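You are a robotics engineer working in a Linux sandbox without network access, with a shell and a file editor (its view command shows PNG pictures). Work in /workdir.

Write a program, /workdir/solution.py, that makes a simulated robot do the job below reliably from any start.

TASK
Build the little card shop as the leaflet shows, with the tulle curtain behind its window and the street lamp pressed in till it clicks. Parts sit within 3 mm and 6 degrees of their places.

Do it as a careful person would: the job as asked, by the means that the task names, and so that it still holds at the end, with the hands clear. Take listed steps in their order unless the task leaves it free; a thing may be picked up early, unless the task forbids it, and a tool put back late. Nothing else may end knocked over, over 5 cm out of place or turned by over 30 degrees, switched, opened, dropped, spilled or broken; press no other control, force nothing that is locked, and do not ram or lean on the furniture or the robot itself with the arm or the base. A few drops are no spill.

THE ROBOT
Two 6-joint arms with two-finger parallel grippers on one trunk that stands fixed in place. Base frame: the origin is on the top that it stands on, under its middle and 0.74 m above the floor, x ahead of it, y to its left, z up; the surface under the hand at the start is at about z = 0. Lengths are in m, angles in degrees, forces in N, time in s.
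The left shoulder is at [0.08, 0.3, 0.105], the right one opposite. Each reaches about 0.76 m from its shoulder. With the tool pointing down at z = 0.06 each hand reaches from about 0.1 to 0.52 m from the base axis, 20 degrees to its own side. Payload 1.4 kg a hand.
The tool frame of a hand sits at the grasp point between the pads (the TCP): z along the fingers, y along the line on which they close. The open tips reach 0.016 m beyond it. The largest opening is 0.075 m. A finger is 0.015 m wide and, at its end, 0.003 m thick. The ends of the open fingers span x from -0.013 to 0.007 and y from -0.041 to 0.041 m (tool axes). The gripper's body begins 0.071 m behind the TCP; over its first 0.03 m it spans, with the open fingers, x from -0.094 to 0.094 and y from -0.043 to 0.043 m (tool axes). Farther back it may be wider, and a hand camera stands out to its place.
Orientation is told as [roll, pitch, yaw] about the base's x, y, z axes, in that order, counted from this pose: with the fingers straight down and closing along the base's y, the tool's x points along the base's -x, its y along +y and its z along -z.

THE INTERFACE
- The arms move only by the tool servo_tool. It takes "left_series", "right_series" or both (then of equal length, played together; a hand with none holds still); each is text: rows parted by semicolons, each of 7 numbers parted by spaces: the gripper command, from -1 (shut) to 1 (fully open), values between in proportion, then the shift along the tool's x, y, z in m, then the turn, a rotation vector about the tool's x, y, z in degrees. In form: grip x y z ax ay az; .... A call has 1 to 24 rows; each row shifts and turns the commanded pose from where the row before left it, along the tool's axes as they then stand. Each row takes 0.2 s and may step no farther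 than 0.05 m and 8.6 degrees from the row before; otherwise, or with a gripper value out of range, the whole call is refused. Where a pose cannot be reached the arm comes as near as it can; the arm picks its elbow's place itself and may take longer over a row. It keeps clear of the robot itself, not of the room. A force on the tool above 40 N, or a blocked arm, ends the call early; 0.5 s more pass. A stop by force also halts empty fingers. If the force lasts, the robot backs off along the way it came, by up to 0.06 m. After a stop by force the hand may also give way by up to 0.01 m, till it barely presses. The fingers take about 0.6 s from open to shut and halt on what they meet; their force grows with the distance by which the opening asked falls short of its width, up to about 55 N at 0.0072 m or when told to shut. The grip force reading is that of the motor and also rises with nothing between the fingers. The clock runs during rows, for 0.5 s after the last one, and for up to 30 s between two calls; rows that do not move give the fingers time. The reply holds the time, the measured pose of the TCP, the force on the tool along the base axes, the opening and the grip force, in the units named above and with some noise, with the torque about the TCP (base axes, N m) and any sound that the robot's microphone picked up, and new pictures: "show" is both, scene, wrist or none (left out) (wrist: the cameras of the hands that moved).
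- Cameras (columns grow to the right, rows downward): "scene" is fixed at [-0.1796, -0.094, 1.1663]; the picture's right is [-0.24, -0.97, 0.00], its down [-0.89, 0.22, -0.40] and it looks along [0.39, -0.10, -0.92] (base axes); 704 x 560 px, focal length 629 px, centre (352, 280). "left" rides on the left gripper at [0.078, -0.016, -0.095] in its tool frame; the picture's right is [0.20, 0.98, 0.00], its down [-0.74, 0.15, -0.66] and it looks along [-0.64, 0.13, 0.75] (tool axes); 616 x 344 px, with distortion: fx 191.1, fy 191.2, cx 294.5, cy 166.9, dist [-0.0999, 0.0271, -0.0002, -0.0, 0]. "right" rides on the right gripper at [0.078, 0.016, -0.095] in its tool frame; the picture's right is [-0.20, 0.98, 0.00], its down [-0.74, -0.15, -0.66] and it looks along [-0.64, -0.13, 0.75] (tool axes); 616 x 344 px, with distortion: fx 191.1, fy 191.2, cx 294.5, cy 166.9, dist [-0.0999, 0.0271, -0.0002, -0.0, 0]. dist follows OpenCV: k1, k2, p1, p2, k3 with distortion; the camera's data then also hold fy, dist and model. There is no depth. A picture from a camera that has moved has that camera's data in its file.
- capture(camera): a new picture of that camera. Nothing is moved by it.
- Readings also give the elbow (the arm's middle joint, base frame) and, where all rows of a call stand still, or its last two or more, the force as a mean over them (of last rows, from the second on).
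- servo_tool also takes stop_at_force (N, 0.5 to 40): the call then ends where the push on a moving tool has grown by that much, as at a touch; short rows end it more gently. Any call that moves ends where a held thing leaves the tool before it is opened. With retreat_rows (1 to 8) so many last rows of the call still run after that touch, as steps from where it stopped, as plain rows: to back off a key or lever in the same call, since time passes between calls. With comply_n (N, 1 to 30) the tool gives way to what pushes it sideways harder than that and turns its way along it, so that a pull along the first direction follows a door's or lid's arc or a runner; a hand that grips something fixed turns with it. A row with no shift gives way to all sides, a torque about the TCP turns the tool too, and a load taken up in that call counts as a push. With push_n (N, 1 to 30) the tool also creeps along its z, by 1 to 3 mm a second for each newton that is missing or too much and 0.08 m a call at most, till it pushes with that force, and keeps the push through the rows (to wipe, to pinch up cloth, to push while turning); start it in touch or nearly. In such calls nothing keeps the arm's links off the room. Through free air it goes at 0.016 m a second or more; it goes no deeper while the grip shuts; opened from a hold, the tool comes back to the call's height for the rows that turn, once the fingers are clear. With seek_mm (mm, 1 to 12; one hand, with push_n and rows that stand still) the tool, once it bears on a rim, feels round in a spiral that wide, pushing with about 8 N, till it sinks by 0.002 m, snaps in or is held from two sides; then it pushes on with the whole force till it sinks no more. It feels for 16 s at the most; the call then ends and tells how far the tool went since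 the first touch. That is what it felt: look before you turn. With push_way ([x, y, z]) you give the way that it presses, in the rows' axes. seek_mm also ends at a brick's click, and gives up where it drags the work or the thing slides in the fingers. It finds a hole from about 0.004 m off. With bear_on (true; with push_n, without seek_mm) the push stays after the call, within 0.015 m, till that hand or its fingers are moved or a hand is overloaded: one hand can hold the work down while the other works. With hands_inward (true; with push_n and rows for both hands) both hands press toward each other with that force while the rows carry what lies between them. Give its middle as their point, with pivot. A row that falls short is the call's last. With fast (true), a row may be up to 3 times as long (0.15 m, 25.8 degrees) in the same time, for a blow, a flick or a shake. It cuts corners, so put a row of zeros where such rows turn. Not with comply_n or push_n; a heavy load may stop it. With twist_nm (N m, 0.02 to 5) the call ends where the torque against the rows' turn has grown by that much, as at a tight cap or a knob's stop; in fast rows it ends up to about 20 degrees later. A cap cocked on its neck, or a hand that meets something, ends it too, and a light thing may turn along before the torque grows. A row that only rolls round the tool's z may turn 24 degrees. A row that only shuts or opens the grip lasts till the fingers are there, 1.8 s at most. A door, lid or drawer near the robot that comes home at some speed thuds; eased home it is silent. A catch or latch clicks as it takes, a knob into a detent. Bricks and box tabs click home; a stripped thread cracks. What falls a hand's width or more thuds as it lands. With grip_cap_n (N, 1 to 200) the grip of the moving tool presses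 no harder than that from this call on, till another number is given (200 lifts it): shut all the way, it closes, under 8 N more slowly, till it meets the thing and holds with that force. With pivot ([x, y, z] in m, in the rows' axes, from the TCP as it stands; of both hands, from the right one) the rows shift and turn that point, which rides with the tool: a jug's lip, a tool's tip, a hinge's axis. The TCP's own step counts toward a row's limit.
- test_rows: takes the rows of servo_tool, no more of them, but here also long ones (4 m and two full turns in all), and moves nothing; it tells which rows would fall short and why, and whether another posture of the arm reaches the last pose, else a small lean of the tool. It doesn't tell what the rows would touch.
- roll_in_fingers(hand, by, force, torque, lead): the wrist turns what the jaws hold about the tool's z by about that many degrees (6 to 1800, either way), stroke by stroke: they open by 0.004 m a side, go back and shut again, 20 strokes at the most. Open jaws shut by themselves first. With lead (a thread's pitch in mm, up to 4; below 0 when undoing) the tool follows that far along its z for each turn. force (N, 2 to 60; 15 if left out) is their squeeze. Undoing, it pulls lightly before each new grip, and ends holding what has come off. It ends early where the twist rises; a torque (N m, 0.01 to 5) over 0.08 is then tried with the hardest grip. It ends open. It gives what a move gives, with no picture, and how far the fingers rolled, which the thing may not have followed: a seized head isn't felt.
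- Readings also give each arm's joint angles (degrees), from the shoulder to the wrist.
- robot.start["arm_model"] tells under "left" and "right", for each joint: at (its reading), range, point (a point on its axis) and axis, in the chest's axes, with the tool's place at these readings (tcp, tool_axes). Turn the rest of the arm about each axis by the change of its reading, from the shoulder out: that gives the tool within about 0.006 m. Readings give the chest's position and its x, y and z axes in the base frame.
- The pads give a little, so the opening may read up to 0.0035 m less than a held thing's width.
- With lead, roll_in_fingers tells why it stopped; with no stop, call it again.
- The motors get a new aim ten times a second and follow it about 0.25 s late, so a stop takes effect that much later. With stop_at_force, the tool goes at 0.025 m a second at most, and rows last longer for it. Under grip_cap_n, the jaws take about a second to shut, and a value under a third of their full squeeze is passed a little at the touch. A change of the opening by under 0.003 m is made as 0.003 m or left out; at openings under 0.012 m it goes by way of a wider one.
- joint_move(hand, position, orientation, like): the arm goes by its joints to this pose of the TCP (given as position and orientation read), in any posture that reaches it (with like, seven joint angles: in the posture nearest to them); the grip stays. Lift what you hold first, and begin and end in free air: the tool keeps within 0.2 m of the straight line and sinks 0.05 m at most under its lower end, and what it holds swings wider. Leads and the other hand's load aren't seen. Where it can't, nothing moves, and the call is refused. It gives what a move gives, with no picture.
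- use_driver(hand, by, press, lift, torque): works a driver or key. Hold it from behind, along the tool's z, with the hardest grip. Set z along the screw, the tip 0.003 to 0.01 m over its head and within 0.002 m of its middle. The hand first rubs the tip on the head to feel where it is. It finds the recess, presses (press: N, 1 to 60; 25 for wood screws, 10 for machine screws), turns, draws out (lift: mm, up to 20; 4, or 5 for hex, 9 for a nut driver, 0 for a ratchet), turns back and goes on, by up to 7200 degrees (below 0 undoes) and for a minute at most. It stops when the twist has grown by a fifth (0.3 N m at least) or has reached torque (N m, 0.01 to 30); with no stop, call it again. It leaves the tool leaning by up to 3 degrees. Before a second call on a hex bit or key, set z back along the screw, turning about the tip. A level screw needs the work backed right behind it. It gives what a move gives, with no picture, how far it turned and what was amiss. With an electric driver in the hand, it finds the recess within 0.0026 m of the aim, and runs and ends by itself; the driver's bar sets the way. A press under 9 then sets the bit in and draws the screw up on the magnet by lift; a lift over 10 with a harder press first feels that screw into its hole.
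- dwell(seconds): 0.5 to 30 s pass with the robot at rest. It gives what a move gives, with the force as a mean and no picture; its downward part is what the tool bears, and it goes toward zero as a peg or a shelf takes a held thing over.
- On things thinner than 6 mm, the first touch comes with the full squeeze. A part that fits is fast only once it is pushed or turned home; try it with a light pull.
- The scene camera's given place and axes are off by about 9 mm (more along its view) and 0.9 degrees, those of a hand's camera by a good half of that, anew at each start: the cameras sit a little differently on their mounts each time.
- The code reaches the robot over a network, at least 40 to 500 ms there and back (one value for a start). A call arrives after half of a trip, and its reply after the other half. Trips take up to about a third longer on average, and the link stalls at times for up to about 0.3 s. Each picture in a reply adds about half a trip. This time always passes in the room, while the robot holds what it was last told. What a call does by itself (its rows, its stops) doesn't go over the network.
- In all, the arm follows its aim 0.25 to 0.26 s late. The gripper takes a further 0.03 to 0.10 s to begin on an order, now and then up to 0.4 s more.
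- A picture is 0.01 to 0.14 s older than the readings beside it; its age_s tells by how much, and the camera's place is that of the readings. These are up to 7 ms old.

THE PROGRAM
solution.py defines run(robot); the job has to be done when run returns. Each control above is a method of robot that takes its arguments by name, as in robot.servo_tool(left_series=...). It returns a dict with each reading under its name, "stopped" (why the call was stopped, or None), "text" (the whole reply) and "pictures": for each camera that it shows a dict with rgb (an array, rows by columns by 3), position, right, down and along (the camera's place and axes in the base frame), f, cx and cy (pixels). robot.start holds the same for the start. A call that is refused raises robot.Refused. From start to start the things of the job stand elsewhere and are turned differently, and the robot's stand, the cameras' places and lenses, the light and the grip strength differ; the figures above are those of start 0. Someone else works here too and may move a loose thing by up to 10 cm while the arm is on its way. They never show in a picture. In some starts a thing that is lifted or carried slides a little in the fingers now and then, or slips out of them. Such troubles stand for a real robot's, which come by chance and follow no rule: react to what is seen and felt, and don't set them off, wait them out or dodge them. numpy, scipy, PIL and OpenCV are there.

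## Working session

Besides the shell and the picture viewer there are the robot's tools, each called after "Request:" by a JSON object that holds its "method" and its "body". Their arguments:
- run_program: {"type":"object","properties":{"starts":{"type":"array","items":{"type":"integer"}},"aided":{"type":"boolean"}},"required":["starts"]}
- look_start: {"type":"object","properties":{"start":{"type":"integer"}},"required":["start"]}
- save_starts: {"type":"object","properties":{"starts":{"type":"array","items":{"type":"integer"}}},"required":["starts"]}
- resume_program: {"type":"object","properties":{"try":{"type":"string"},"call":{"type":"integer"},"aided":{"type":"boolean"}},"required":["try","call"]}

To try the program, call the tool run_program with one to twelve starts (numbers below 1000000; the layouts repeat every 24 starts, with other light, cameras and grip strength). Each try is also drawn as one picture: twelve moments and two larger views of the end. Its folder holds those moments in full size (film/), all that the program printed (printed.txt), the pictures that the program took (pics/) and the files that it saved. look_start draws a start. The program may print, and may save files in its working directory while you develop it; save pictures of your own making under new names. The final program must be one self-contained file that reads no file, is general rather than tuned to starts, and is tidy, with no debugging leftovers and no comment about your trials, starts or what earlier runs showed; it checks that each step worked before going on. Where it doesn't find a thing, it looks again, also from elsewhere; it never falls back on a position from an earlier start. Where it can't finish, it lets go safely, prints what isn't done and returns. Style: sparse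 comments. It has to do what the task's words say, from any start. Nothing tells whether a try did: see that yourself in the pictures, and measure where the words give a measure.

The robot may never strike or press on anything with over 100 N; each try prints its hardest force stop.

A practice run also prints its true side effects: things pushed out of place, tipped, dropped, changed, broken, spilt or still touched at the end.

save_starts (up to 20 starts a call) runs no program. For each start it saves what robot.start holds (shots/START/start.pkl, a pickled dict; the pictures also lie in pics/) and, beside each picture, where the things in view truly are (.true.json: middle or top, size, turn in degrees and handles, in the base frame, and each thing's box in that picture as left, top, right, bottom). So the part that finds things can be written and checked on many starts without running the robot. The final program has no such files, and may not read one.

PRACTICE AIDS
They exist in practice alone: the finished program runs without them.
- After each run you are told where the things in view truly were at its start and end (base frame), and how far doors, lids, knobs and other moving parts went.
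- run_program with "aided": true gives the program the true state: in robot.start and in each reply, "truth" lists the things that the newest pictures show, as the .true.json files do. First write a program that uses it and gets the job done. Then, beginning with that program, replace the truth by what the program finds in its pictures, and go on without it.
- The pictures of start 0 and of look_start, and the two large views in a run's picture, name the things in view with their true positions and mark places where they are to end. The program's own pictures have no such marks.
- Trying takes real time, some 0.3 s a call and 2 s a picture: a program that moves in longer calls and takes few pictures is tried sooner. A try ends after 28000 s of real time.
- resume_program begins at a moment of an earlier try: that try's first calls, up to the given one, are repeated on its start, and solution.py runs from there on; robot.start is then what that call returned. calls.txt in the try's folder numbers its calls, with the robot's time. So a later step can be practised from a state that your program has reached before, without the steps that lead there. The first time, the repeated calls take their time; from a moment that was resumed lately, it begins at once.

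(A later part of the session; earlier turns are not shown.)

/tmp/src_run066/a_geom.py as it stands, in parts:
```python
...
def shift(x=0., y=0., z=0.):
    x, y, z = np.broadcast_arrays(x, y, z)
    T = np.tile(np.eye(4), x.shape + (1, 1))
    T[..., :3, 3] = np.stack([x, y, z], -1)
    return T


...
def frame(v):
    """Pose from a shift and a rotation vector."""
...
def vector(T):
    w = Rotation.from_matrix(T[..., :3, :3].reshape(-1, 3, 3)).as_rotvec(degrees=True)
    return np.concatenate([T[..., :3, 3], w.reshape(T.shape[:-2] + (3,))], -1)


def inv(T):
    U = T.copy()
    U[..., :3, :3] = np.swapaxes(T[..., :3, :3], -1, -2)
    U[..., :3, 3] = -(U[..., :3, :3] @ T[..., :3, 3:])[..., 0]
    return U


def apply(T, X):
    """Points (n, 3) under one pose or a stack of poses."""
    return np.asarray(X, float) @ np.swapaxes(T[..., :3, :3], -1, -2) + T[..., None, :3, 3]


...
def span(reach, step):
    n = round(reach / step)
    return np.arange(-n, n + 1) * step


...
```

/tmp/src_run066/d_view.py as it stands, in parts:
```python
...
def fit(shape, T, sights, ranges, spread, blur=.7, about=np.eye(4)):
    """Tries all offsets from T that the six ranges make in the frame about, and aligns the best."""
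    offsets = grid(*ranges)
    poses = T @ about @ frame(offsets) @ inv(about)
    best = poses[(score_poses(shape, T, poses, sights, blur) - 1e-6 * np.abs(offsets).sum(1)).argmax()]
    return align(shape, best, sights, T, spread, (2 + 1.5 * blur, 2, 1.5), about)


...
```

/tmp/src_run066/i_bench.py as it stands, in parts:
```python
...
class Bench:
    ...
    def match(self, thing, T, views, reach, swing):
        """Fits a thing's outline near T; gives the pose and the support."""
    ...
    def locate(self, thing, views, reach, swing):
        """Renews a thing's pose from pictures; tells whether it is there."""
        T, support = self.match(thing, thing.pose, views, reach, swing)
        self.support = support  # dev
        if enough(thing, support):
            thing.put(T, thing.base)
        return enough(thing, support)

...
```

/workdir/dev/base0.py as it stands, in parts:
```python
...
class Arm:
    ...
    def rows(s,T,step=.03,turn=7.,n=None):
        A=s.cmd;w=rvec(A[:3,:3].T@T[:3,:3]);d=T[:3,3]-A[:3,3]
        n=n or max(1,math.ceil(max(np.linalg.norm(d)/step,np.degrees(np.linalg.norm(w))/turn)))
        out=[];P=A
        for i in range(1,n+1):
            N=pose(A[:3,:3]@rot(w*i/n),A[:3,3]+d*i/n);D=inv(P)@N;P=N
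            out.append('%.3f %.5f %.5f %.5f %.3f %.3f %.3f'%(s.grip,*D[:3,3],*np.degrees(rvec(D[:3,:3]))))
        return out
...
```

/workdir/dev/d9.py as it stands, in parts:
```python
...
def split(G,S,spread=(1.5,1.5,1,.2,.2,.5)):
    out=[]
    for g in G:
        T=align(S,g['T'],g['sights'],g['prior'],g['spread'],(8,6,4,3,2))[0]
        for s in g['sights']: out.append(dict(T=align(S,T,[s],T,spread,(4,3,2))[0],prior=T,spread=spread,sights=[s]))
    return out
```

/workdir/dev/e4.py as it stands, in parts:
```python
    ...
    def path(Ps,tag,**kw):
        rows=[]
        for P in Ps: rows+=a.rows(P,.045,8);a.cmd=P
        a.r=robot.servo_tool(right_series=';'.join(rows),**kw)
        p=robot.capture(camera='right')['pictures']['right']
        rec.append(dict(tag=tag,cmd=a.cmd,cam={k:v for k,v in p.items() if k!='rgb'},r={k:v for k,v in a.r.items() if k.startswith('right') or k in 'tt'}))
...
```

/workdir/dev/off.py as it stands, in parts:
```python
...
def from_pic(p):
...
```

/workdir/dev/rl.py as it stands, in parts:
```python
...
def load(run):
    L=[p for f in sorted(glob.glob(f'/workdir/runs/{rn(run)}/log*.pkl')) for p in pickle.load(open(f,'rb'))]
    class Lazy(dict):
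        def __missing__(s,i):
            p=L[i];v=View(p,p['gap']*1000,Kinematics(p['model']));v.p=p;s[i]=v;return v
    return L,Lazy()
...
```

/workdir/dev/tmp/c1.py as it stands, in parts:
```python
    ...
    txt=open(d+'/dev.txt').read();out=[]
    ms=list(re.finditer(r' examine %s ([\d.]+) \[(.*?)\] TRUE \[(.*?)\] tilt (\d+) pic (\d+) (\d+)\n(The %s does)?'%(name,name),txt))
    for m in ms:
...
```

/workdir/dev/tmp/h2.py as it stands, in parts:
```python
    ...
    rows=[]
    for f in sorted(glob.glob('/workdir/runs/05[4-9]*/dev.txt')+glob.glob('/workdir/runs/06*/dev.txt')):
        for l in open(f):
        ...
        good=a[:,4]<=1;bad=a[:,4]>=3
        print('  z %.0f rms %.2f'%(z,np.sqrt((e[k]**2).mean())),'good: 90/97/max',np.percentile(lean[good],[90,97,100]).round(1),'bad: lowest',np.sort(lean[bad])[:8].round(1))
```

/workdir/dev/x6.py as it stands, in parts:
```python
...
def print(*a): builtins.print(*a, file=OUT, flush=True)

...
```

```bash
cd /workdir && grep -n "" runs/066_start104/dev.txt | cut -c1-200 | awk '/== roof/{f=1} f{print}' | head -70; grep -n "" runs/066_start108/dev.txt | cut -c1-200 | awk '/== sign/{f=1} f{print}' | head -70
```

```text
180:== roof cost 0.4 tilt -15 [ 0.  0. 47.] to [  0.  20. 101.] pic 150 call 645
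181:   locate roof 150 0.77 [ 378.09 -676.66   -0.17  -81.28]
182:   locate roof 151 0.58 [ 379.06 -676.66    0.41  -81.19]
183:   take [-1.02 -0.01  0.51  0.05 -0.38  0.  ] [-1.02 -0.01  0.51  0.05 -0.38  0.  ]
184:   gap 29.3 force 54 call 658
185:   lower -4 [ 0.94 -1.02  1.28 -0.28 -0.46 -0.1 ] F [2.2, -1.6, 5.3]
186:   press 6 [ 1.07 -0.78  0.37 -0.28 -0.26 -0.1 ] F [1.6, -2.5, 8.2]
187: examine roof 0.81 [ 0.4 -0.8  0.5  0.  -0.  -0.1] TRUE [ 1.   -0.79  0.    0.  ] tilt 0 pic 158 1
188:== chimney cost 1.2 tilt -10 [ 0.  0. 33.] to [35.  0. 46.] pic 158 call 682
189:   locate chimney 158 0.82 [ 239.35 -645.74    0.29  -13.99]
190:   locate chimney 159 0.54 [ 240.92 -647.71    0.16  -12.21]
191:   take [-0.47 -0.27  1.75  0.08  0.03 -0.05] [-0.47 -0.27  1.75  0.08  0.03 -0.05]
192:   gap 17.2 force 54 call 693
193:   locate roof 162 0.77 [ 331.61 -408.17   95.38   -5.93]
194:   locate roof 163 0.79 [ 331.87 -408.94   95.12   -5.99]
195:   locate roof 164 0.81 [ 331.62 -409.68   95.37   -6.07]
196:   lower -2 [-0.22 -1.57 -0.98 -0.3   0.09 -0.07] F [2.0, -1.3, 1.3]
197:   press 6 [-0.16 -1.29 -3.59  0.1  -0.01  0.05] F [-1.1, 0.5, 4.5]
198: examine chimney 0.62 [ 0.6  0.6 -0.2 -0.2  0.3 -0.4] TRUE [  2.41  -0.7   -0.04 180.12] tilt 0 pic 166 1
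199:== sign cost 1.5 tilt -10 [ 0.  0. 34.] to [-16.   0.  46.] pic 166 call 712
200:   locate rack 166 0.76 [ 316.15 -172.85   -0.35  -89.66]
201:   locate rack 167 0.55 [ 317.79 -172.63   -0.37  -89.66]
202:   take [-0.99 -0.17  0.61  0.02 -0.12 -0.03] [-0.37  0.    0.61  0.   -0.13  0.  ]
203:   gap 2.0 force 54 call 723
204:   locate roof 170 0.77 [ 331.57 -410.55   94.75   -6.14]
205:   locate roof 171 0.77 [ 332.07 -410.65   95.43   -6.17]
206:   locate roof 172 0.74 [ 332.57 -409.73   95.32   -6.07]
207:   lower -2 [-0.23 -0.39 -1.8  -0.01  0.05  0.07] F [1.6, -0.2, 0.8]
208:   press 6 [-0.02 -0.58 -2.9  -0.01  0.05 -0.03] F [1.5, -1.0, 8.7]
209:   wedge [ 1.25 -0.04 -2.1   0.15 -0.03 -2.86] F [-0.4, -0.2, 0.7]
210:   plinth [ 328.65 -428.08   -0.01   -5.84] 0.77
211: examine sign 0.64 [ 0.5 -1.2 -0.9  1.2 -0.1 -2.1] TRUE [  0.02   0.55   0.09 178.12] tilt 0 pic 180 7
212:The sign does not stand right; it is taken again.
213:== sign cost 1.1 tilt -10 [ 0.  0. 34.] to [-16.   0.  46.] pic 180 call 759
214:   locate roof 180 0.56 [ 331.2  -408.58   95.17   -6.33]
215:   locate roof 181 0.69 [ 331.08 -409.07   95.13   -6.97]
216:   locate roof 182 0.65 [ 331.38 -409.39   95.18   -7.14]
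217:   straddle [ 0.16 -0.92 -0.39 -0.2  -0.14 -0.22] 0.5
218:   take [0.41 0.51 0.4  0.07 0.24 0.04] [-0.18  0.    0.4   0.    0.24  0.  ]
219:   press 6 [ 0.43  0.4  -0.7  -0.26 -0.2   0.27] F [-0.4, -0.2, 8.4]
220:   wedge [ 0.6   0.3   0.39 -0.31 -0.02  3.59] F [0.0, 0.5, 0.7]
221:   plinth [ 328.66 -427.51   -0.     -6.24] 0.77
222: examine sign 0.54 [ 1.7 -1.1 -0.9 -5.   1.   2. ] TRUE [   0.1     0.12    0.33 -176.7 ] tilt 0 pic 191 7
223:The sign does not stand right; it is taken again.
224:== sign cost 1.1 tilt -10 [ 0.  0. 34.] to [-16.   0.  46.] pic 191 call 797
225:   locate roof 191 0.36 [ 331.51 -408.83   95.18   -7.53]
226:   locate roof 193 0.38 [ 331.51 -408.83   95.18   -7.53]
227:Trouble with the sign: the roof is not where it was.
228: recover 805 194
229:   search roof 0.27 0.24 tilt 0
230:   search roof 0.30 0.18 tilt 0
231:   search roof 0.29 0.15 tilt 0
232:   search roof 0.28 0.23 tilt 0
233:Trouble with the sign: the roof is nowhere to be seen.
234: recover 864 222
235:   search roof 0.29 0.29 tilt 0
236:   search roof 0.24 0.35 tilt 0
237:   search roof 0.29 0.22 tilt 0
238:   search roof 0.29 0.25 tilt 0
239:Trouble with the sign: the roof is nowhere to be seen.
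240: recover 927 250
241:   search roof 0.27 0.25 tilt 0
242:   search roof 0.27 0.31 tilt 0
243:   search roof 0.29 0.14 tilt 0
244:   search roof 0.28 0.23 tilt 0
245:Trouble with the sign: the roof is nowhere to be seen.
246: recover 988 278
247:   search roof 0.29 0.16 tilt 0
248:   search roof 0.26 0.30 tilt 0
249:   search roof 0.29 0.17 tilt 0
172:== sign cost 2.1 tilt 15 [ 0.  0. 34.] to [-16.   0.  46.] pic 156 call 633
173:   locate rack 156 0.79 [ 259.26 -124.03    1.14  -79.35]
174:   locate rack 157 0.75 [ 258.7  -124.56    1.28  -79.52]
175:   take [-0.18  0.25  1.89  0.03 -0.25  0.03] [-0.2   0.    1.88  0.   -0.25  0.  ]
176:   gap 2.2 force 59 call 646
177:   locate roof 160 0.74 [ 322.93 -381.43   95.51   97.43]
178:   locate roof 161 0.69 [ 323.44 -380.81   95.52   97.45]
179:   locate roof 162 0.67 [ 323.24 -379.93   95.61   97.53]
180:   lower -2 [-0.46  0.75 -2.24 -0.14  0.06  0.22] F [2.0, -1.1, 0.9]
181:   press 6 [-2.45  0.33 -3.56 -0.3   0.66  0.31] F [-2.6, -0.2, 7.5]
182:   wedge [-1.27 -0.96 -1.36 -1.74 -0.05 -2.55] F [-2.2, -1.3, 0.6]
183:   plinth [ 341.02 -378.84    0.     97.27] 0.55
184: examine sign 0.56 [-0.5 -0.9  1.1  2.5  0.1 -0.7] TRUE [ -1.     1.62  -0.34 178.66] tilt 0 pic 170 7
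185:The sign does not stand right; it is taken again.
186:== sign cost 2.1 tilt 20 [10.  0. 34.] to [-16.   0.  46.] pic 170 call 686
187:   locate roof 170 0.62 [ 321.45 -379.44   94.9    97.4 ]
188:   locate roof 171 0.64 [ 321.49 -379.66   95.17   97.01]
189:   locate roof 172 0.68 [ 321.3  -380.37   95.6    96.8 ]
190:   straddle [ 0.18  0.18 -1.51  0.36 -0.23  0.17] 0.5
191:   take [-0.61  0.43  1.45  0.01  0.22  0.02] [-0.37  0.    1.45  0.    0.22  0.  ]
192:   press 6 [-1.74  0.03 -1.3   0.33  0.4   0.05] F [0.4, 0.7, 6.7]
193:   wedge [ 0.75  0.66  0.48  1.05 -0.08  3.37] F [1.8, 0.0, 1.3]
194:   plinth [ 341.19 -378.82   -0.     97.24] 0.65
195: examine sign 0.68 [-0.2  1.1 -1.8 -2.1  0.2  1.6] TRUE [  -1.53   -1.4    -0.08 -178.54] tilt 3 pic 181 7
196:The sign does not stand right; it is taken again.
197:== sign cost 2.1 tilt 20 [10.  0. 34.] to [-16.   0.  46.] pic 181 call 726
198:   locate roof 181 0.50 [ 323.18 -379.58   94.14   96.84]
199:   locate roof 182 0.51 [ 323.11 -379.8    93.5    97.05]
200:   locate roof 183 0.49 [ 323.29 -379.35   93.29   97.1 ]
201:   straddle [ 1.2   1.06 -2.17  0.29  0.61  0.11] 0.0
202:   take [-0.1   0.23  2.1   0.04 -0.6   0.02] [-1.38  0.    2.08 -0.   -0.6   0.  ]
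203:   press 6 [-2.17 -1.42 -1.64  0.43  0.29  0.15] F [0.0, 0.7, 10.3]
204:   wedge [-1.19 -1.96 -0.03 -0.71 -0.39 -2.26] F [-1.2, -1.1, 0.5]
205:   plinth [ 341.68 -377.47   -0.03   97.5 ] 0.83
206: examine sign 0.69 [ 0.8 -0.9 -0.5  3.1  0.2 -1.7] TRUE [ -1.1    2.69   2.19 179.14] tilt 0 pic 192 7
207:The sign does not stand right; it is taken again.
208:== sign cost 2.0 tilt 20 [10.  0. 34.] to [-16.   0.  46.] pic 192 call 764
209:   locate roof 192 0.47 [ 321.21 -380.51   93.48   97.26]
210:   locate roof 193 0.59 [ 321.23 -380.61   95.23   96.78]
211:   locate roof 194 0.64 [ 321.21 -380.23   95.34   96.59]
212:   straddle [ 1.66 -0.45 -0.75 -0.12  0.24 -0.18] 0.5
213:   take [-1.15  0.4   1.    0.01 -0.34  0.02] [-1.32  0.    0.99  0.   -0.34  0.  ]
214:   press 6 [-1.4   0.19 -1.42 -0.44  0.51  0.26] F [0.0, 0.9, 7.8]
215:   wedge [ 0.15  1.04 -0.08  0.21  0.14  3.36] F [1.1, 1.0, 1.4]
216: examine sign 0.63 [ 1.1 -0.  -0.8 -1.8  0.1  1.9] TRUE [   0.71   -0.7     0.12 -177.09] tilt 0 pic 199 3
217:   locate plinth 200 0.57 [ 341.75 -377.56   -0.55   97.44]
218:The shop is built.
219:t 1404.0 MB 377 cpu 57
```

```bash
cd /workdir && cat dev/off.py dev/lib.py | head -80; cat src/d_view.py
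```

```text
"""offline builder from a logged picture or snapshot"""
from rl import *
class Fake:
    start=pickle.load(open('/workdir/shots/0/start.pkl','rb'))
    def servo_tool(self,**k): return dict(self.start,stopped=None,text="")
    def test_rows(self,**k): return {'text':'ok'}
def from_pic(p):
    b=Builder(Fake());b.margin=14;b.arm.model=Kinematics(p['model']);b.arm.q=b.arm.aim=p['q'];b.arm.gap=b.arm.opening=p['gap']*1000
    th=p['things'];b.plinth.put(th['plinth'][0]);b.rack.put(th['rack'][0])
    b.parts=[t for t in b.parts if t.name in th]
    for t in b.parts:
        T,loc=th[t.name]
        if loc is not None: t.base,t.local,b.load=b.arm,loc,t
        elif np.linalg.norm((T-t.home.pose)[:3,3])<12: t.put(T,t.home.host);t.seated=True
        elif t.slot and abs(T[2,3]-6)<3: t.put(T,b.rack)
        else: t.put(T)
    b.by={t.name:t for t in b.parts}
    return b
def from_state(run,n):
    S=pickle.load(open(f'/workdir/runs/{rn(run)}/calls.pkl','rb'))[1];S=S[min(S,key=lambda k:abs(k-n))]
    b=Builder(Fake());a=b.arm;b.margin=14;a.model=Kinematics(S['model']);vars(a).update(S['arm']);a.q=a.aim
    by={t.name:t for t in [b.plinth,b.rack]+b.parts};b.by=dict(by);by['arm']=a;by[None]=None
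    for n,(base,local) in S['things'].items(): by[n].base,by[n].local=by[base],local
    b.load=by[S['load']]
    for n,f in S['flags'].items(): by[n].seated,by[n].dropped=f[:2]
    return b
import sys,pickle,glob,time
sys.path.insert(0,'/workdir/dev')
for _f in sorted(glob.glob('/workdir/src/[a-y]_*.py')): exec(compile(open(_f).read(),_f,'exec'))
np.set_printoptions(precision=2,suppress=True,linewidth=190)
from sheet import sheet
def zoom(v,uv,S=5,pad=15,size=None,pts=(),gam=.75,flip=True):
    lo=np.floor(uv.min(0)-pad).astype(int);hi=np.ceil(uv.max(0)+pad).astype(int)
    if size: c=(lo+hi)/2;S=min(size[0]/(hi[0]-lo[0]),size[1]/(hi[1]-lo[1]));lo=c-np.array(size)/S/2;wh=size
    else: wh=tuple(((hi-lo)*S).astype(int))
    A=np.array([[S,0,-lo[0]*S],[0,S,-lo[1]*S]],float)
    if flip: A=-A;A[:,2]+=np.array(wh)-1
    im=cv2.warpAffine((255*(v.rgb[...,::-1]/255)**gam).astype(np.uint8),A,tuple(int(x) for x in wh),flags=cv2.INTER_CUBIC)
    for P,col in pts:
        for p in P@A[:,:2].T+A[:,2]: cv2.circle(im,tuple((p*16).astype(int).tolist()),12,col,-1,cv2.LINE_AA,4)
    return im
def param_fit(build,x,sig,groups,reaches=(4,2.5,2,1.5,1.5),h=.05):
    """build(x)->Shape ; groups: list of dict(T,prior,spread,sights). joint fit of shape params and poses"""
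    x=np.array(x,float)+np.random.default_rng(0).uniform(.002,.01,len(x));x0=x.copy();n=len(x);N=n+6*len(groups);sig=np.array(sig,float)
    for reach in reaches:
        S=build(x);JJ=[];OO=[]
        dP=[]
        for i in range(n):
            # same sampling for the nudged shape
            S2=build(x+1e-5*np.eye(n)[i]);dP.append((S2.points-S.points)/1e-5 if S2.points.shape==S.points.shape else (S.points-build(x-1e-5*np.eye(n)[i]).points)/1e-5)
        dP=np.array(dP);tree=cKDTree(S.points)
        for g,G in enumerate(groups):
            for view,car,scr in G['sights']:
                T=car@G['T'];p,al=view.outline(S,T,scr)
                if not len(p): continue
                uv,nr,ln=view.project_edges(T,p,al);off,c=view.find_edges(uv,nr,reach);k=tree.query(p)[1];A=inv(view.camera)@T
                J=np.zeros((len(p),N));J[:,:n]=((view.pixel(apply(A,p+h*dP[:,k]))-uv)*nr).sum(-1).T/h
                J[:,n+6*g:n+6*g+6]=((view.pixel(apply(A@frame(h*np.eye(6)),p))-uv)*nr).sum(-1).T/h
                JJ.append(J);OO.append(np.c_[off,c*ln,ln])
        J=np.vstack(JJ);off,w0,ln=np.vstack(OO).T
        s=np.concatenate([sig]+[G['spread'] for G in groups]);d=np.concatenate([x-x0]+[vector(inv(G['prior'])@G['T']) for G in groups]);st=np.zeros(N)
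        for sc in np.array([1,.6,.4,.3,.3])*reach:
            w=w0/(1+((off-J@st)/sc)**2)**2;H=J.T*w@J+np.diag(1/s**2);st=np.linalg.solve(H,J.T*w@off-d/s**2)
        x=x+st[:n]
        for g,G in enumerate(groups): G['T']=G['T']@frame(st[n+6*g:n+6*g+6])
    print('support %.2f'%((w0*(np.abs(off-J@st)<.7)).sum()/ln.sum()),'x',x,'\n   sd',np.sqrt(np.diag(np.linalg.inv(H)))[:n])
    return x
def overlay(view,S,T,scr=(),size=(380,380),pad=8,every=1):
    p,al=view.outline(S,T,scr);uv=view.pixel(apply(inv(view.camera)@T,p))
    if not len(uv): return np.zeros(size[::-1]+(3,),np.uint8)
    return zoom(view,uv,size=size,pad=pad,pts=[(uv[::every],(0,255,0))])
def scatter(x,y,bad,size=430,title=''):
    im=np.full((size,size,3),255,np.uint8);lo=np.array([x.min(),y.min()]);hi=np.array([x.max(),y.max()])
    P=((np.c_[x,y]-lo)/(hi-lo)*(size-50)+[35,25]).astype(int)
    for (a,b),c in zip(P,bad): cv2.circle(im,(int(a),int(size-b)),1,(0,0,230) if c else (0,150,0),-1)
    for t in np.linspace(0,1,6):
        cv2.putText(im,'%.0f'%(lo[0]+t*(hi[0]-lo[0])),(int(25+t*(size-50)),size-5),0,.4,(0,0,0));cv2.putText(im,'%.0f'%(lo[1]+t*(hi[1]-lo[1])),(0,int(size-22-t*(size-50))),0,.4,(0,0,0))
    cv2.putText(im,title,(60,14),0,.45,(0,0,0));return im


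# ---------------------------------------------------------------- pictures

def sample(image, uv):
    flat = uv.reshape(-1, 2).astype(np.float32)
    rows = np.pad(flat, ((0, 1024 - len(flat) % 1024), (0, 0))).reshape(-1, 1024, 2)
    out = cv2.remap(image, rows, None, cv2.INTER_LINEAR, borderMode=cv2.BORDER_REPLICATE)
    return out.reshape((-1,) + image.shape[2:])[:len(flat)].reshape(uv.shape[:-1] + image.shape[2:])


def steepest(image):
    return np.percentile(np.hypot(*np.gradient(image)), 99.5) + 1e-3


class View:
    """One picture of the hand camera."""

    def __init__(self, picture, gap, model):
        self.rgb = picture['rgb'].astype(np.float32)
        self.grey = self.rgb.mean(2)
        self.light = (self.rgb / 255) ** 2.2
        self.sharpness = steepest(self.grey) / steepest(cv2.GaussianBlur(self.grey, (0, 0), 1.5))
        self.focal = np.array([picture['f'], picture.get('fy', picture['f'])])
        self.centre = np.array([picture['cx'], picture['cy']])
        self.dist = np.asarray(picture.get('dist', np.zeros(5)))
        told = shift(*np.asarray(picture['position']) * 1000)
        told[:3, :3] = np.transpose([picture['right'], picture['down'], picture['along']])
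        self.q = MOTORS.joints(frame(vector(told)) @ inv(MOUNT))
        self.gap, self.board, self.tints, self.fields = gap, None, None, {}
        self.place(model)

    def place(self, model):
        self.shoulder, *_, self.hand = model.links(self.q)
        self.camera = self.hand @ model.mount
        self.fingers = hand_shape(round(self.gap)), self.hand

    def warp(self, xy):
        k1, k2, p1, p2, k3 = self.dist
        x, y = xy[..., 0], xy[..., 1]
        r = np.minimum(x * x + y * y, 6)
        gain = 1 + r * (k1 + r * (k2 + r * k3))
        return np.stack([x * gain + 2 * p1 * x * y + p2 * (r + 2 * x * x),
                         y * gain + 2 * p2 * x * y + p1 * (r + 2 * y * y)], -1)

    def pixel(self, X):
        """Pixels of points in the camera's frame."""
        xy = np.clip(X[..., :2] / np.maximum(X[..., 2:], 1e-3), -9, 9)
        return np.where(X[..., 2:] > 5, self.warp(xy) * self.focal + self.centre, -99)

    def ray(self, uv):
        xy = seen = (uv - self.centre) / self.focal
        for _ in range(15):
            xy = xy + .8 * (seen - self.warp(xy))
        return np.concatenate([xy, np.ones_like(xy[..., :1])], -1)

    def inside(self, uv, border=3):
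        return ((uv > border) & (uv < np.array(self.grey.shape[::-1]) - 1 - border)).all(-1)

    def on_plane(self, uv, z):
        d = self.ray(uv) @ self.camera[:3, :3].T
        return self.camera[:3, 3] + d * (z - self.camera[2, 3]) / np.minimum(d[..., 2:], -1e-3)

    def hidden(self, X, screens, grow=1.):
        """Which of the world points X lie behind one of the (shape, pose) screens."""
        out = np.zeros(len(X), bool)
        for shape, T in screens:
            local = apply(inv(T), np.vstack([self.camera[:3, 3], X]))
            out |= shape.hides(local[0], local[1:], grow)
        return out

    def outline(self, shape, T, screens=()):
        """Points on the edges of a shape that can be seen from here, and their directions."""
        eye = (inv(T) @ self.camera)[:3, 3]
        front = ((eye - shape.points) * shape.normals).sum(-1) > 0
        k = np.flatnonzero((front[0] != front[1]) | (front[0] & shape.sharp))
        k = k[self.inside(self.pixel(apply(inv(self.camera) @ T, shape.points[k])))]
        k = k[~shape.hides(eye, shape.points[k], -.1)]
        k = k[~self.hidden(apply(T, shape.points[k]), screens)]
        return shape.points[k], shape.along[k]

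    def project_edges(self, T, points, along):
        """Pixel, normal and length in the picture of each piece of edge."""
        T = inv(self.camera) @ T
        uv = self.pixel(apply(T, points))
        way = self.pixel(apply(T, points + along)) - uv
        return uv, unit(way[..., ::-1] * [1, -1]), np.linalg.norm(way, axis=-1)

    def edge_field(self, blur):
        """Each pixel's edge as a vector at twice its angle, of length 1 on a clear edge's crest."""
        if blur not in self.fields:
            gy, gx = np.gradient(cv2.GaussianBlur(self.light ** .4, (0, 0), blur), axis=(0, 1))
            crest = cv2.dilate((gx * gx + gy * gy).sum(2), np.ones((2 * round(2 * blur) + 1,) * 2))
            field = np.dstack([(gx * gx - gy * gy).sum(2), 2 * (gx * gy).sum(2)])
            self.fields[blur] = field / (crest + (.025 / blur) ** 2)[..., None]
        return self.fields[blur]

    def find_edges(self, uv, normal, reach):
        """Offset along each normal of the likeliest edge, and its contrast from 0 to 1."""
        steps = np.arange(-reach - 1.5, reach + 1.6, .5)
        line = uv[:, None] + normal[:, None] * steps[:, None]
        side = normal[:, None, ::-1] * [.7, -.7]
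        light = sum(sample(self.light, line + k * side) for k in (-1, 0, 1)) / 3
        light = (light[:, :-2] + 2 * light[:, 1:-1] + light[:, 2:]) / 4
        scale = (light.mean(1, keepdims=True) + .01) ** .6
        slope = np.linalg.norm((light[:, 2:] - light[:, :-2]) / scale, axis=2)
        a, b, c, at = slope[:, :-2], slope[:, 1:-1], slope[:, 2:], steps[3:-3]
        contrast = np.where((b >= a) & (b > c), b * b / (b * b + (.05 * self.sharpness) ** 2), 0)
        best = (contrast * np.exp(-(at / reach) ** 2)).argmax(1)
        a, b, c, contrast = (x[np.arange(len(uv)), best] for x in (a, b, c, contrast))
        return at[best] + .25 * np.clip((c - a) / (2 * b - a - c + 1e-9), -1, 1), contrast


def score_poses(shape, T, poses, sights, blur=.7):
    """How well a shape's outline, as it shows at T, lies on edges at each of the poses near T."""
    score, total = np.zeros(len(poses)), 5.
    for view, carrier, screens in sights:
        points, along = view.outline(shape, carrier @ T, screens)
        k = slice(None, None, len(points) // 150 + 1)
        uv, normal, length = view.project_edges(carrier @ poses, points[k], along[k] * k.step)
        (a, b), (x, y) = np.moveaxis(sample(view.edge_field(blur), uv), -1, 0), np.moveaxis(normal, -1, 0)
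        length = np.median(length, 0)
        score += (a * (x * x - y * y) + 2 * b * x * y).clip(-.2) @ length
        total += length.sum()
    return score / total


def align(shape, T, sights, prior, spread, reaches=(4, 2.5, 1.5), about=np.eye(4)):
    """Fits a shape's pose to edges in pictures.

    Each sight is (view, carrier, screens), with the shape at carrier @ T. The fit is drawn
    toward the pose prior by the spread of the six coordinates of the shape's frame about.
    Gives the pose and the share of the outline that lies on an edge.
    """
    nudges, support = frame(.05 * np.eye(6)), 0.
    for reach in reaches:
        rows = []
        for view, carrier, screens in sights:
            points, along = view.outline(shape, carrier @ T, screens)
            if len(points):
                uv, normal, length = view.project_edges(carrier @ T, points, along)
                moved = view.pixel(apply(inv(view.camera) @ carrier @ T @ nudges, points))
                rows.append(np.c_[((moved - uv) * normal).sum(-1).T / .05,
                                  np.transpose(view.find_edges(uv, normal, reach)), length])
        if not rows:
            return T, 0.
        rows = np.vstack(rows)
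        J, (offset, contrast, length) = rows[:, :6], rows[:, 6:].T
        off = vector(inv(prior @ about) @ T @ about)
        P = (vector(inv(prior @ about) @ T @ nudges @ about) - off).T / .05 / np.reshape(spread, (6, 1))
        step = np.zeros(6)
        for scale in np.array([1, .6, .4, .3, .3]) * reach:
            weight = contrast * length / (1 + ((offset - J @ step) / scale) ** 2) ** 2
            step = np.linalg.solve(J.T * weight @ J + P.T @ P, J.T * weight @ offset - P.T @ (off / spread))
        T = T @ frame(step)
        support = (contrast * (np.abs(offset - J @ step) < .7)) @ length / (length.sum() + 5)
    return T, support


def fit(shape, T, sights, ranges, spread, blur=.7, about=np.eye(4)):
    """Tries all offsets from T that the six ranges make in the frame about, and aligns the best."""
    offsets = grid(*ranges)
    poses = T @ about @ frame(offsets) @ inv(about)
    best = poses[(score_poses(shape, T, poses, sights, blur) - 1e-6 * np.abs(offsets).sum(1)).argmax()]
    return align(shape, best, sights, T, spread, (2 + 1.5 * blur, 2, 1.5), about)


class Imprint:
    """The edges that a part shows in the hand, as points in the tool's frame."""

    def __init__(self, view, shape, local, screens):
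        field = view.edge_field(.7)
        uv = np.argwhere(np.linalg.norm(field, axis=2) > .45)[:, ::-1]
        uv = uv[view.inside(uv)]
        camera = inv(view.hand @ local) @ view.camera
        share = shape.depth(camera[:3, 3], apply(camera, view.ray(uv) * 400), .6)
        X = apply(view.camera, view.ray(uv) * 400 * share[:, None])
        k = np.flatnonzero(share < 1)
        k = k[~view.hidden(X[k], screens, 1.5)]
        k = k[::len(k) // 400 + 1]
        self.points, self.edges = apply(inv(view.hand), X[k]), field[uv[k, 1], uv[k, 0]]

    def follow(self, view, screens):
        """The part's motion in the tool's frame: it slides mostly downward, and turns between the pads."""
        k = ~view.hidden(apply(view.hand, self.points), screens, 3)
        down = unit(-view.hand[2, :3] * [1, 0, 1])
        ways = np.array([np.cross([0, 1, 0], down), down, (0, 0, 0)])

        def score(slides, blur):
            motions = shift(*(slides @ ways).T) @ turn('y', slides[:, 2])
            seen = sample(view.edge_field(blur), view.pixel(apply(inv(view.camera) @ view.hand @ motions, self.points[k])))
            match = (seen * self.edges[k]).sum((1, 2)) / ((self.edges[k] ** 2).sum() + 25)
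            return match - np.linalg.norm(slides * [.012, .004, .004], axis=1), motions
        if k.sum() < 30:
            return EYE
        slides = grid(span(4, 1), range(-3, 13), span(8, 1))
        slides = slides[score(slides, 1.)[0].argmax()] + grid(*[span(1, .25)] * 3)
        (scores, motions), (still, _) = score(slides, .7), score(np.zeros((1, 3)), .7)
        self.dbg = still[0], scores.max(), slides[scores.argmax()]  # dev
        if scores.max() < still[0] + .1:
            return EYE
        self.points = apply(motions[scores.argmax()], self.points)
        return motions[scores.argmax()]


def fit_askew(shape, T, sights):
    """Fits a part that may lean any way near T; its support is marked down for that freedom."""
    about = inv(T) @ shift(*apply(T, [shape.middle])[0])
    ranges = span(5, 2.5), span(5, 2.5), span(5, 2.5) + 2.5, span(30, 10), span(30, 10), 0
    T, support = fit(shape, T, sights[-5:], ranges, (5, 5, 5, 20, 20, 10), 1., about)
    return T, support - .1
```

```bash
cd /workdir && cat > dev/tmp/h3.py <<'E'
import sys;sys.path.insert(0,'/workdir/dev')
from off import *
import re,os
name=sys.argv[1];rows=[]
def stance2(b,part,views,yaw,sy):
    sights=b.sights(views,part)
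    ranges=span(1.5,1.5),span(1.5,1.5),0,span(12,1),0,span(yaw,2)
    return fit(part.shape,part.pose,sights,ranges,(1,sy,.5,6.7,.7,max(yaw,1)),1.,shift(z=4))
for f in sorted(glob.glob('/workdir/runs/05[4-9]*/dev.txt')+glob.glob('/workdir/runs/06[04-9]*/dev.txt')):
    L=None
    for l in open(f):
        m=re.match(r' examine %s ([\d.]+) \[(.*?)\] TRUE \[(.*?)\] tilt (\d+) pic (\d+) (\d+)'%name,l)
        if not m or int(m[4])>15: continue
        if L is None: L,V=load(f.split('/')[3])
        N,k=int(m[5]),int(m[6])
        if N>len(L): continue
        views=[V[i] for i in range(N-k,N)];b=from_pic(L[N-1]);part=b.by[name]
        if not part.seated: continue
        out=[]
        def rec(T,s):
            o=vector(inv(part.pose)@T);h=part.shape.high[2];out.extend([s,o[1],o[3],o[5],apply(frame(o),[(0,0,h)])[0,1]])
        rec(*stance2(b,part,views,0,1))
        rec(*stance2(b,part,views,2,1))
        host=part.base;P=host.pose
        if name=='sign': b.locate(host,views,3,2.5)
        else: b.locate(host,views,1.5,1)
        rec(*stance2(b,part,views,2,1))
        rec(*stance2(b,part,views,2,.5))
        rows.append([int(m[4]),k]+out)
        print(f.split('/')[3],'t',m[4],k,np.array(out).round(1),'host',vector(inv(P)@host.pose)[[0,1,2,5]].round(1),'%.2f'%b.support,flush=True)
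a=np.array(rows);pickle.dump(a,open('/tmp/h3_%s.pkl'%name,'wb'));h=SH[name].high[2]
for j in range(4):
    s,y,t,yaw,sw=a[:,2+5*j:7+5*j].T;k=a[:,0]<8;good=a[:,0]<=1;bad=a[:,0]>=3
    for nm,e in(('tilt',abs(t)),('sway',np.degrees(abs(sw)/h))):
        print(j,nm,'support %.2f'%s.mean(),'rms %.2f'%np.sqrt(((e-a[:,0])[k]**2).mean()),'good',np.percentile(e[good],[90,97,100]).round(1),'bad',np.sort(e[bad])[:8].round(1))
E
timeout 560 python dev/tmp/h3.py sign 2>&1 | cut -c1-190 | tail -42
```

```text
064_start84 t 0 3 [ 0.5 -0.3  1.7 -1.9 -1.3  0.5 -0.4  1.5 -2.1 -1.3  0.5 -0.1  0.3 -0.6 -0.3  0.5 -0.   0.4 -0.6 -0.3] host [ 0.   0.1 -1.  -1.6] 0.54
064_start85 t 0 7 [ 0.4  0.3  2.3 -0.5 -1.1  0.4  0.3  2.3 -0.6 -1.1  0.5  1.3  1.  -1.4  0.6  0.5  0.5 -0.2 -1.1  0.6] host [ 1.5 -1.3 -0.6  1.3] 0.51
064_start86 t 0 3 [ 0.6  0.8 -1.4 -2.   1.7  0.6  0.8 -1.4 -2.1  1.7  0.6 -0.2 -0.3 -0.8  0.   0.6 -0.1 -0.2 -0.8  0. ] host [-0.5  1.2  0.  -1.4] 0.65
064_start87 t 0 7 [ 0.5 -1.6 -3.4 -0.6  0.6  0.5 -1.6 -3.4 -0.6  0.6  0.5 -1.  -3.8  0.2  1.4  0.5 -0.6 -3.3  0.4  1.4] host [-0.7  1.  -0.4 -1.1] 0.58
064_start87 t 0 3 [ 0.7  1.4 -0.7  2.1  1.8  0.7  1.2 -0.9  2.3  1.8  0.7  0.2  0.1  0.2  0.1  0.7  0.1  0.   0.2  0.1] host [-0.4 -0.9 -0.7  2. ] 0.72
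064_start89 t 0 7 [ 0.5 -0.8 -2.1  1.5  0.5  0.5 -1.  -2.5  1.6  0.5  0.5 -1.  -2.   0.3  0.3  0.5 -0.4 -1.1  0.2  0.3] host [-0.8  0.4 -0.6  1.5] 0.57
064_start90 t 0 3 [ 0.5 -0.8  1.   0.8 -1.4  0.6 -0.9  0.8  0.9 -1.4  0.6  0.2 -0.3 -0.   0.3  0.6  0.1 -0.3 -0.   0.3] host [-0.8 -1.8 -0.6  1.1] 0.57
064_start92 t 0 3 [ 0.6  0.9  1.3 -2.   0.1  0.6  0.9  1.2 -2.1  0.1  0.6  0.6  1.1 -0.9 -0.   0.6  0.4  0.7 -0.9 -0.1] host [-0.7 -0.6  0.2 -1.3] 0.64
064_start93 t 0 3 [ 0.6  0.6 -0.2 -1.2  0.7  0.6  0.7  0.1 -1.4  0.7  0.6 -0.   1.3 -0.1 -0.9  0.6  0.1  1.5 -0.1 -0.8] host [-0.  -1.9 -1.1 -1.3] 0.62
064_start94 t 0 3 [ 0.6  0.5 -0.9  1.6  1.1  0.6  0.5 -1.   1.7  1.1  0.7  0.2  0.6  0.6 -0.2  0.7  0.1  0.5  0.6 -0.2] host [-0.5  0.3 -1.3  1.1] 0.63
065_start100 t 0 3 [ 0.6  0.2 -0.7 -2.2  0.6  0.7  0.2 -0.7 -2.3  0.6  0.7 -0.2 -0.5 -0.7  0.1  0.7 -0.1 -0.3 -0.7  0.1] host [-1.   0.4 -1.1 -1.6] 0.63
065_start101 t 4 7 [ 0.6  1.4  6.7  0.  -2.8  0.6  1.4  6.7  0.  -2.8  0.6 -0.3  3.7 -0.3 -2.7  0.6  0.1  4.4 -0.3 -2.7] host [-1.5 -0.2 -0.7  0.4] 0.60
065_start101 t 0 3 [ 0.6 -0.8  1.5  1.  -1.7  0.6 -0.8  1.5  1.1 -1.7  0.6  0.2  0.6  0.6 -0.2  0.6  0.1  0.5  0.6 -0.2] host [ 0.7 -0.8  0.1  0.6] 0.67
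065_start102 t 5 7 [ 0.6 -0.9 -8.4  0.5  4.3  0.6 -1.  -8.5  0.5  4.3  0.7 -1.8 -7.9 -0.1  3.1  0.7 -0.8 -6.3 -0.1  3.1] host [ 1.6 -1.3 -1.7  0.8] 0.56
065_start102 t 0 7 [ 0.4 -1.1 -7.3 -1.6  3.5  0.4 -1.3 -8.  -2.5  3.7  0.6  0.2  1.1 -0.7 -0.5  0.6  0.2  1.  -0.7 -0.5] host [-0.5 -0.9 -0.5 -2. ] 0.61
065_start102 t 0 7 [ 0.5  0.6 -0.5  2.1  0.9  0.6  1.2  0.5  2.4  0.9  0.6  0.4  0.9  0.6 -0.1  0.6  0.3  0.7  0.5 -0.1] host [-0.4 -0.6 -0.1  2. ] 0.64
065_start103 t 0 3 [ 0.6 -0.8  0.9  1.7 -1.3  0.6 -0.7  1.   1.8 -1.3  0.6 -0.3 -0.1  0.7 -0.2  0.6 -0.   0.2  0.7 -0.2] host [-1.4 -0.8 -0.3  1.1] 0.64
065_start96 t 0 3 [ 0.5  1.2  0.8  1.7  0.7  0.5  1.1  0.6  1.9  0.7  0.5  0.2  1.2  1.  -0.5  0.5  0.1  1.1  1.  -0.5] host [-0.5  1.4  0.1  0.9] 0.62
065_start97 t 0 7 [ 0.5  0.8  3.   0.9 -1.1  0.5  0.  -3.   2.   1.9  0.5 -0.8 -2.7  0.6  0.9  0.5 -0.2 -1.8  0.5  0.9] host [-0.7  0.1 -0.2  1.4] 0.50
065_start97 t 0 3 [ 0.5 -0.5  0.1 -2.4 -0.6  0.5 -0.6 -0.3 -3.2 -0.4  0.6 -0.5 -1.1 -1.2  0.2  0.6 -0.2 -0.6 -1.2  0.2] host [-0.1 -0.2 -1.4 -2. ] 0.59
065_start98 t 0 3 [ 0.6  1.4  1.1 -2.3  0.7  0.6  1.4  1.1 -2.5  0.7  0.7  0.8  1.8 -1.1 -0.3  0.7  0.3  0.9 -1.1 -0.3] host [-0.2 -1.4 -0.9 -1.4] 0.63
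065_start99 t 0 3 [ 0.7  0.6 -0.6 -1.7  0.9  0.7  0.6 -0.6 -1.8  0.9  0.7  0.2  0.2 -0.7  0.   0.7  0.1  0.1 -0.7  0.1] host [ 1.1 -0.8 -0.4 -1.2] 0.65
066_start104 t 0 7 [ 0.6 -1.2  1.2 -2.  -2.   0.6 -1.2  1.2 -2.1 -2.   0.6 -0.   0.8 -1.1 -0.5  0.6  0.   0.9 -1.1 -0.5] host [-2.4  1.1 -1.1 -1.1] 0.55
066_start104 t 0 7 [ 0.5 -0.3 -2.6  1.9  1.3  0.6 -0.  -1.8  2.4  1.2  0.5 -0.3 -0.8  0.4  0.2  0.5 -0.2 -0.6  0.4  0.2] host [-1.6  0.2  0.2  2.2] 0.54
066_start105 t 0 7 [ 0.6  0.5 -0.1  2.1  0.6  0.6  0.5 -0.1  2.3  0.6  0.6 -0.3  0.2  0.7 -0.4  0.6 -0.2  0.4  0.7 -0.4] host [ 1.3  1.2 -0.7  1.5] 0.63
066_start106 t 0 7 [ 0.6  0.5 -0.2  2.   0.6  0.6  0.5 -0.3  2.1  0.6  0.6 -0.1 -0.2  0.5  0.   0.6 -0.1 -0.1  0.5  0. ] host [-0.3  1.2  0.5  1.7] 0.67
066_start107 t 0 3 [ 0.7 -0.6 -0.5 -2.  -0.3  0.7 -0.6 -0.5 -2.1 -0.3  0.7 -0.3 -0.6 -1.1  0.   0.7 -0.2 -0.4 -1.1  0. ] host [ 0.3 -0.6  0.  -1.1] 0.62
066_start108 t 0 7 [ 0.5 -1.1  2.3 -0.6 -2.6  0.5 -1.1  2.4 -0.6 -2.6  0.7  0.1 -0.1 -0.2  0.1  0.7  0.  -0.2 -0.2  0.1] host [ 0.7  1.6 -1.2 -1. ] 0.64
066_start108 t 3 7 [ 0.7  1.4 -2.   1.5  2.6  0.7  0.9 -2.7  1.8  2.6  0.7  0.8 -2.3  0.1  2.3  0.7 -0.1 -3.8  0.5  2.3] host [ 0.5  0.1 -0.6  1.6] 0.68
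066_start108 t 0 7 [ 0.7 -0.7  2.3 -1.5 -2.1  0.7 -0.6  2.4 -1.6 -2.1  0.6  0.5  0.4 -0.7  0.3  0.6  0.1 -0.2 -0.7  0.3] host [-0.   1.6  1.4 -0.8] 0.69
066_start108 t 0 3 [ 0.6 -0.  -1.8  1.9  1.1  0.6  0.2 -1.3  2.3  1.1  0.7 -0.  -0.3  0.3  0.2  0.7 -0.  -0.3  0.3  0.2] host [-0.5 -0.4 -1.3  1.8] 0.59
066_start109 t 0 3 [ 0.4 -0.4 -1.  -0.5  0.2  0.4 -0.3 -0.9 -0.6  0.2  0.4 -0.1 -1.4 -0.   0.8  0.4 -0.2 -1.6  0.1  0.8] host [ 0.9 -0.5 -0.3 -0.7] 0.49
066_start110 t 0 3 [ 0.5  0.3 -0.4 -1.3  0.6  0.5  0.4 -0.3 -1.4  0.6  0.5  0.2  0.5 -0.6 -0.1  0.5 -0.1  0.1 -0.6 -0.1] host [ 0.4  0.7 -0.5 -0.9] 0.63
066_start111 t 0 7 [ 0.6  0.1 -0.5  1.2  0.4  0.6 -1.  -2.1  1.8  0.3  0.6 -1.2 -1.9  0.8  0.   0.6 -0.1 -0.3  0.5  0.1] host [-1.7 -0.  -0.8  0.9] 0.55
0 tilt support 0.58 rms 1.85 good [2.5 3.2 7.3] bad [1.6 2.  3.4 6.7 8.4]
0 sway support 0.58 rms 1.87 good [2.8 3.8 5.6] bad [1.7 4.2 4.2 4.4 6.9]
1 tilt support 0.58 rms 1.82 good [2.4 3.2 8. ] bad [1.6 2.7 3.4 6.7 8.5]
1 sway support 0.58 rms 1.88 good [3.  3.8 5.9] bad [1.7 4.1 4.2 4.4 6.9]
2 tilt support 0.60 rms 1.16 good [2.  2.4 3.8] bad [2.3 2.6 2.6 3.7 7.9]
2 sway support 0.60 rms 0.76 good [1.4 1.9 2.7] bad [1.9 3.6 3.6 4.3 4.9]
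3 tilt support 0.61 rms 0.92 good [1.5 2.3 3.3] bad [2.4 3.7 3.8 4.4 6.3]
3 sway support 0.61 rms 0.76 good [1.4 2.  2.7] bad [1.9 3.6 3.6 4.3 4.9]
```

```bash
cd /workdir && (timeout 570 python dev/tmp/h3.py gate > /tmp/gate.txt 2>&1 &  timeout 570 python dev/tmp/h3.py curtain > /tmp/curtain.txt 2>&1; wait); tail -12 /tmp/gate.txt | cut -c1-190;  tail -12 /tmp/curtain.txt | cut -c1-190
```

```text
064_start94 t 0 7 [ 0.5 -0.1 -0.6 -1.2  0.6  0.5 -0.1 -0.6 -1.4  0.6  0.5 -0.2 -0.5 -1.2  0.4  0.5 -0.1 -0.4 -1.3  0.4] host [-0.7 -0.3 -0.6 -0.1] 0.48
064_start94 t 0 2 [ 0.6 -0.3  0.  -0.3 -0.3  0.6 -0.3  0.  -0.3 -0.3  0.6 -0.2 -0.1 -0.4 -0.1  0.6 -0.1 -0.  -0.4 -0.1] host [-0.5  0.1 -0.5  0. ] 0.58
064_start94 t 0 7 [ 0.4 -0.3  0.4 -0.5 -0.8  0.4 -0.3  0.4 -0.8 -0.8  0.4 -0.1  0.1 -0.9 -0.2  0.4 -0.   0.1 -0.8 -0.2] host [-1.5  0.2 -0.1 -0. ] 0.51
065_start100 t 0 3 [ 0.5 -1.   0.5  0.6 -1.6  0.5 -0.9  0.6  0.7 -1.6  0.5 -0.2  0.4  0.4 -0.6  0.5 -0.1  0.5  0.5 -0.7] host [-0.1 -0.8 -0.2  0.2] 0.46
065_start100 t 0 6 [ 0.4  0.9  2.  -0.8 -1.4  0.4  0.4 -0.8  1.2  1.3  0.4  0.1  0.2  1.2 -0.1  0.4  0.1  0.1  1.2 -0.1] host [ 0.1  0.4 -0.7 -0.2] 0.51
065_start100 t 0 2 [ 0.5 -0.6 -1.5  0.1  1.1  0.5 -0.6 -1.5  0.2  1.1  0.5 -0.6 -0.9  0.1  0.5  0.5 -0.2 -0.6  0.2  0.5] host [ 0.7  0.3 -0.5  0. ] 0.66
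065_start100 t 0 6 [ 0.3  0.2  1.6  0.  -1.7  0.3  0.2  1.6  0.  -1.7  0.3  0.5  0.9  1.3 -0.6  0.3  0.2  0.7  1.2 -0.6] host [ 1.   0.4 -0.7 -0. ] 0.52
065_start101 t 0 7 [ 0.6  0.8  0.1 -1.4  0.7  0.6  0.8  0.  -1.5  0.7  0.6  0.3  0.2 -1.1  0.1  0.6  0.3  0.1 -1.1  0.1] host [-0.1 -0.7 -0.1 -0.4] 0.56
065_start101 t 0 3 [ 0.5  0.2 -0.4 -0.9  0.6  0.5  0.3 -0.2 -1.7  0.5  0.5  0.1 -0.3 -1.2  0.5  0.5  0.  -0.4 -1.2  0.5] host [ 0.9 -0.3 -1.2 -0.3] 0.58
065_start101 t 0 2 [ 0.6  0.1  0.3 -1.2 -0.2  0.6  0.1  0.3 -1.5 -0.3  0.6  0.3  0.3 -0.4 -0.1  0.6  0.2  0.2 -0.4 -0.1] host [-1.2 -0.6 -0.3 -1.2] 0.60
065_start101 t 0 6 [ 0.5  1.3  0.1 -0.4  1.1  0.5  1.3  0.1 -0.4  1.1  0.4 -0.5  0.8  2.6 -1.4  0.4 -0.3  1.   2.5 -1.5] host [-0.1 -1.3 -0.3 -0.1] 0.54
065_start102 t 1 7 [ 0.5  1.3  1.2 -1.8 -0.1  0.5  1.2  1.  -2.1  0.   0.5  0.3  0.8 -2.  -0.6  0.5  0.3  0.8 -2.  -0.6] host [ 1.3 -1.  -0.7 -0.2] 0.55
066_start106 t 1 3 [ 0.7 -0.2  0.4 -0.8 -0.8  0.7 -0.3  0.4 -0.8 -0.8  0.7 -0.9  0.1 -0.5 -1.1  0.7 -0.6  0.4 -0.5 -1.1] host [ 1.8 -0.3 -0.2 -0.5] 0.60
066_start106 t 0 2 [ 0.8  0.2 -0.3 -0.9  0.6  0.8  0.3 -0.2 -0.9  0.6  0.8  0.5 -0.1 -0.8  0.6  0.8  0.2 -0.3 -0.8  0.6] host [ 2.3 -0.2  0.5 -0.2] 0.66
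066_start107 t 0 3 [ 0.8 -0.4  0.1 -0.8 -0.6  0.8 -0.4  0.1 -0.8 -0.6  0.8 -0.1  0.1 -0.7 -0.2  0.8 -0.1  0.1 -0.7 -0.2] host [ 0.5  0.3 -0.2 -0.1] 0.75
066_start107 t 0 2 [ 0.8  0.1 -0.3 -1.1  0.5  0.8  0.1 -0.3 -1.1  0.5  0.8 -0.2 -0.3 -0.8  0.1  0.8 -0.2 -0.3 -0.8  0.1] host [ 1.2 -0.2 -0.3 -0.4] 0.74
066_start107 t 0 6 [ 0.7 -0.4 -0.1 -0.9 -0.2  0.7 -0.4 -0.1 -0.9 -0.2  0.7 -0.2 -0.2 -0.6  0.1  0.7 -0.2 -0.2 -0.6  0.1] host [ 0.1  0.4 -0.6 -0.3] 0.59
066_start108 t 1 3 [ 0.7  0.7  1.2 -1.5 -0.9  0.7  0.7  1.2 -1.5 -0.9  0.7  0.8  1.2 -0.8 -0.9  0.7  0.7  1.2 -0.9 -0.9] host [-0.6  0.4 -0.  -0.7] 0.61
066_start108 t 0 2 [ 0.8  0.3  0.6 -0.7 -0.5  0.8  0.3  0.6 -0.8 -0.5  0.8  0.5  0.6 -0.9 -0.4  0.8  0.4  0.6 -0.9 -0.4] host [ 0.4  0.2 -0.4  0.1] 0.66
066_start108 t 0 2 [ 0.7  1.7  1.2 -0.5  0.   0.7  1.7  1.2 -0.5  0.   0.7  1.8  1.4 -0.6 -0.1  0.7  1.5  1.2 -0.6 -0.1] host [0.5 0.1 0.6 0.2] 0.59
066_start109 t 1 3 [ 0.6  0.1 -0.7 -1.3  1.   0.6 -0.1 -0.8 -1.7  1.   0.6  0.  -0.6 -1.2  0.9  0.6  0.  -0.6 -1.2  0.9] host [ 0.2  0.1 -0.3 -0.4] 0.60
066_start109 t 0 3 [ 0.6  1.2  0.8 -0.4  0.1  0.6  1.2  0.8 -0.4  0.1  0.7  1.1  0.6 -0.6  0.2  0.7  0.9  0.5 -0.6  0.2] host [ 0.9  0.1 -0.8  0.1] 0.54
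066_start109 t 0 2 [ 0.8 -0.7 -0.3 -0.8 -0.4  0.8 -0.7 -0.3 -0.8 -0.4  0.8 -0.5 -0.4 -0.5  0.   0.8 -0.5 -0.4 -0.4 -0. ] host [ 1.4  0.  -0.6 -0.3] 0.51
066_start110 t 0 3 [ 0.7  0.1  0.3 -0.7 -0.3  0.7  0.1  0.3 -0.8 -0.3  0.7  0.5  0.2 -0.4  0.2  0.7  0.4  0.1 -0.4  0.2] host [-1.5  0.7 -0.1 -0.4] 0.60
```

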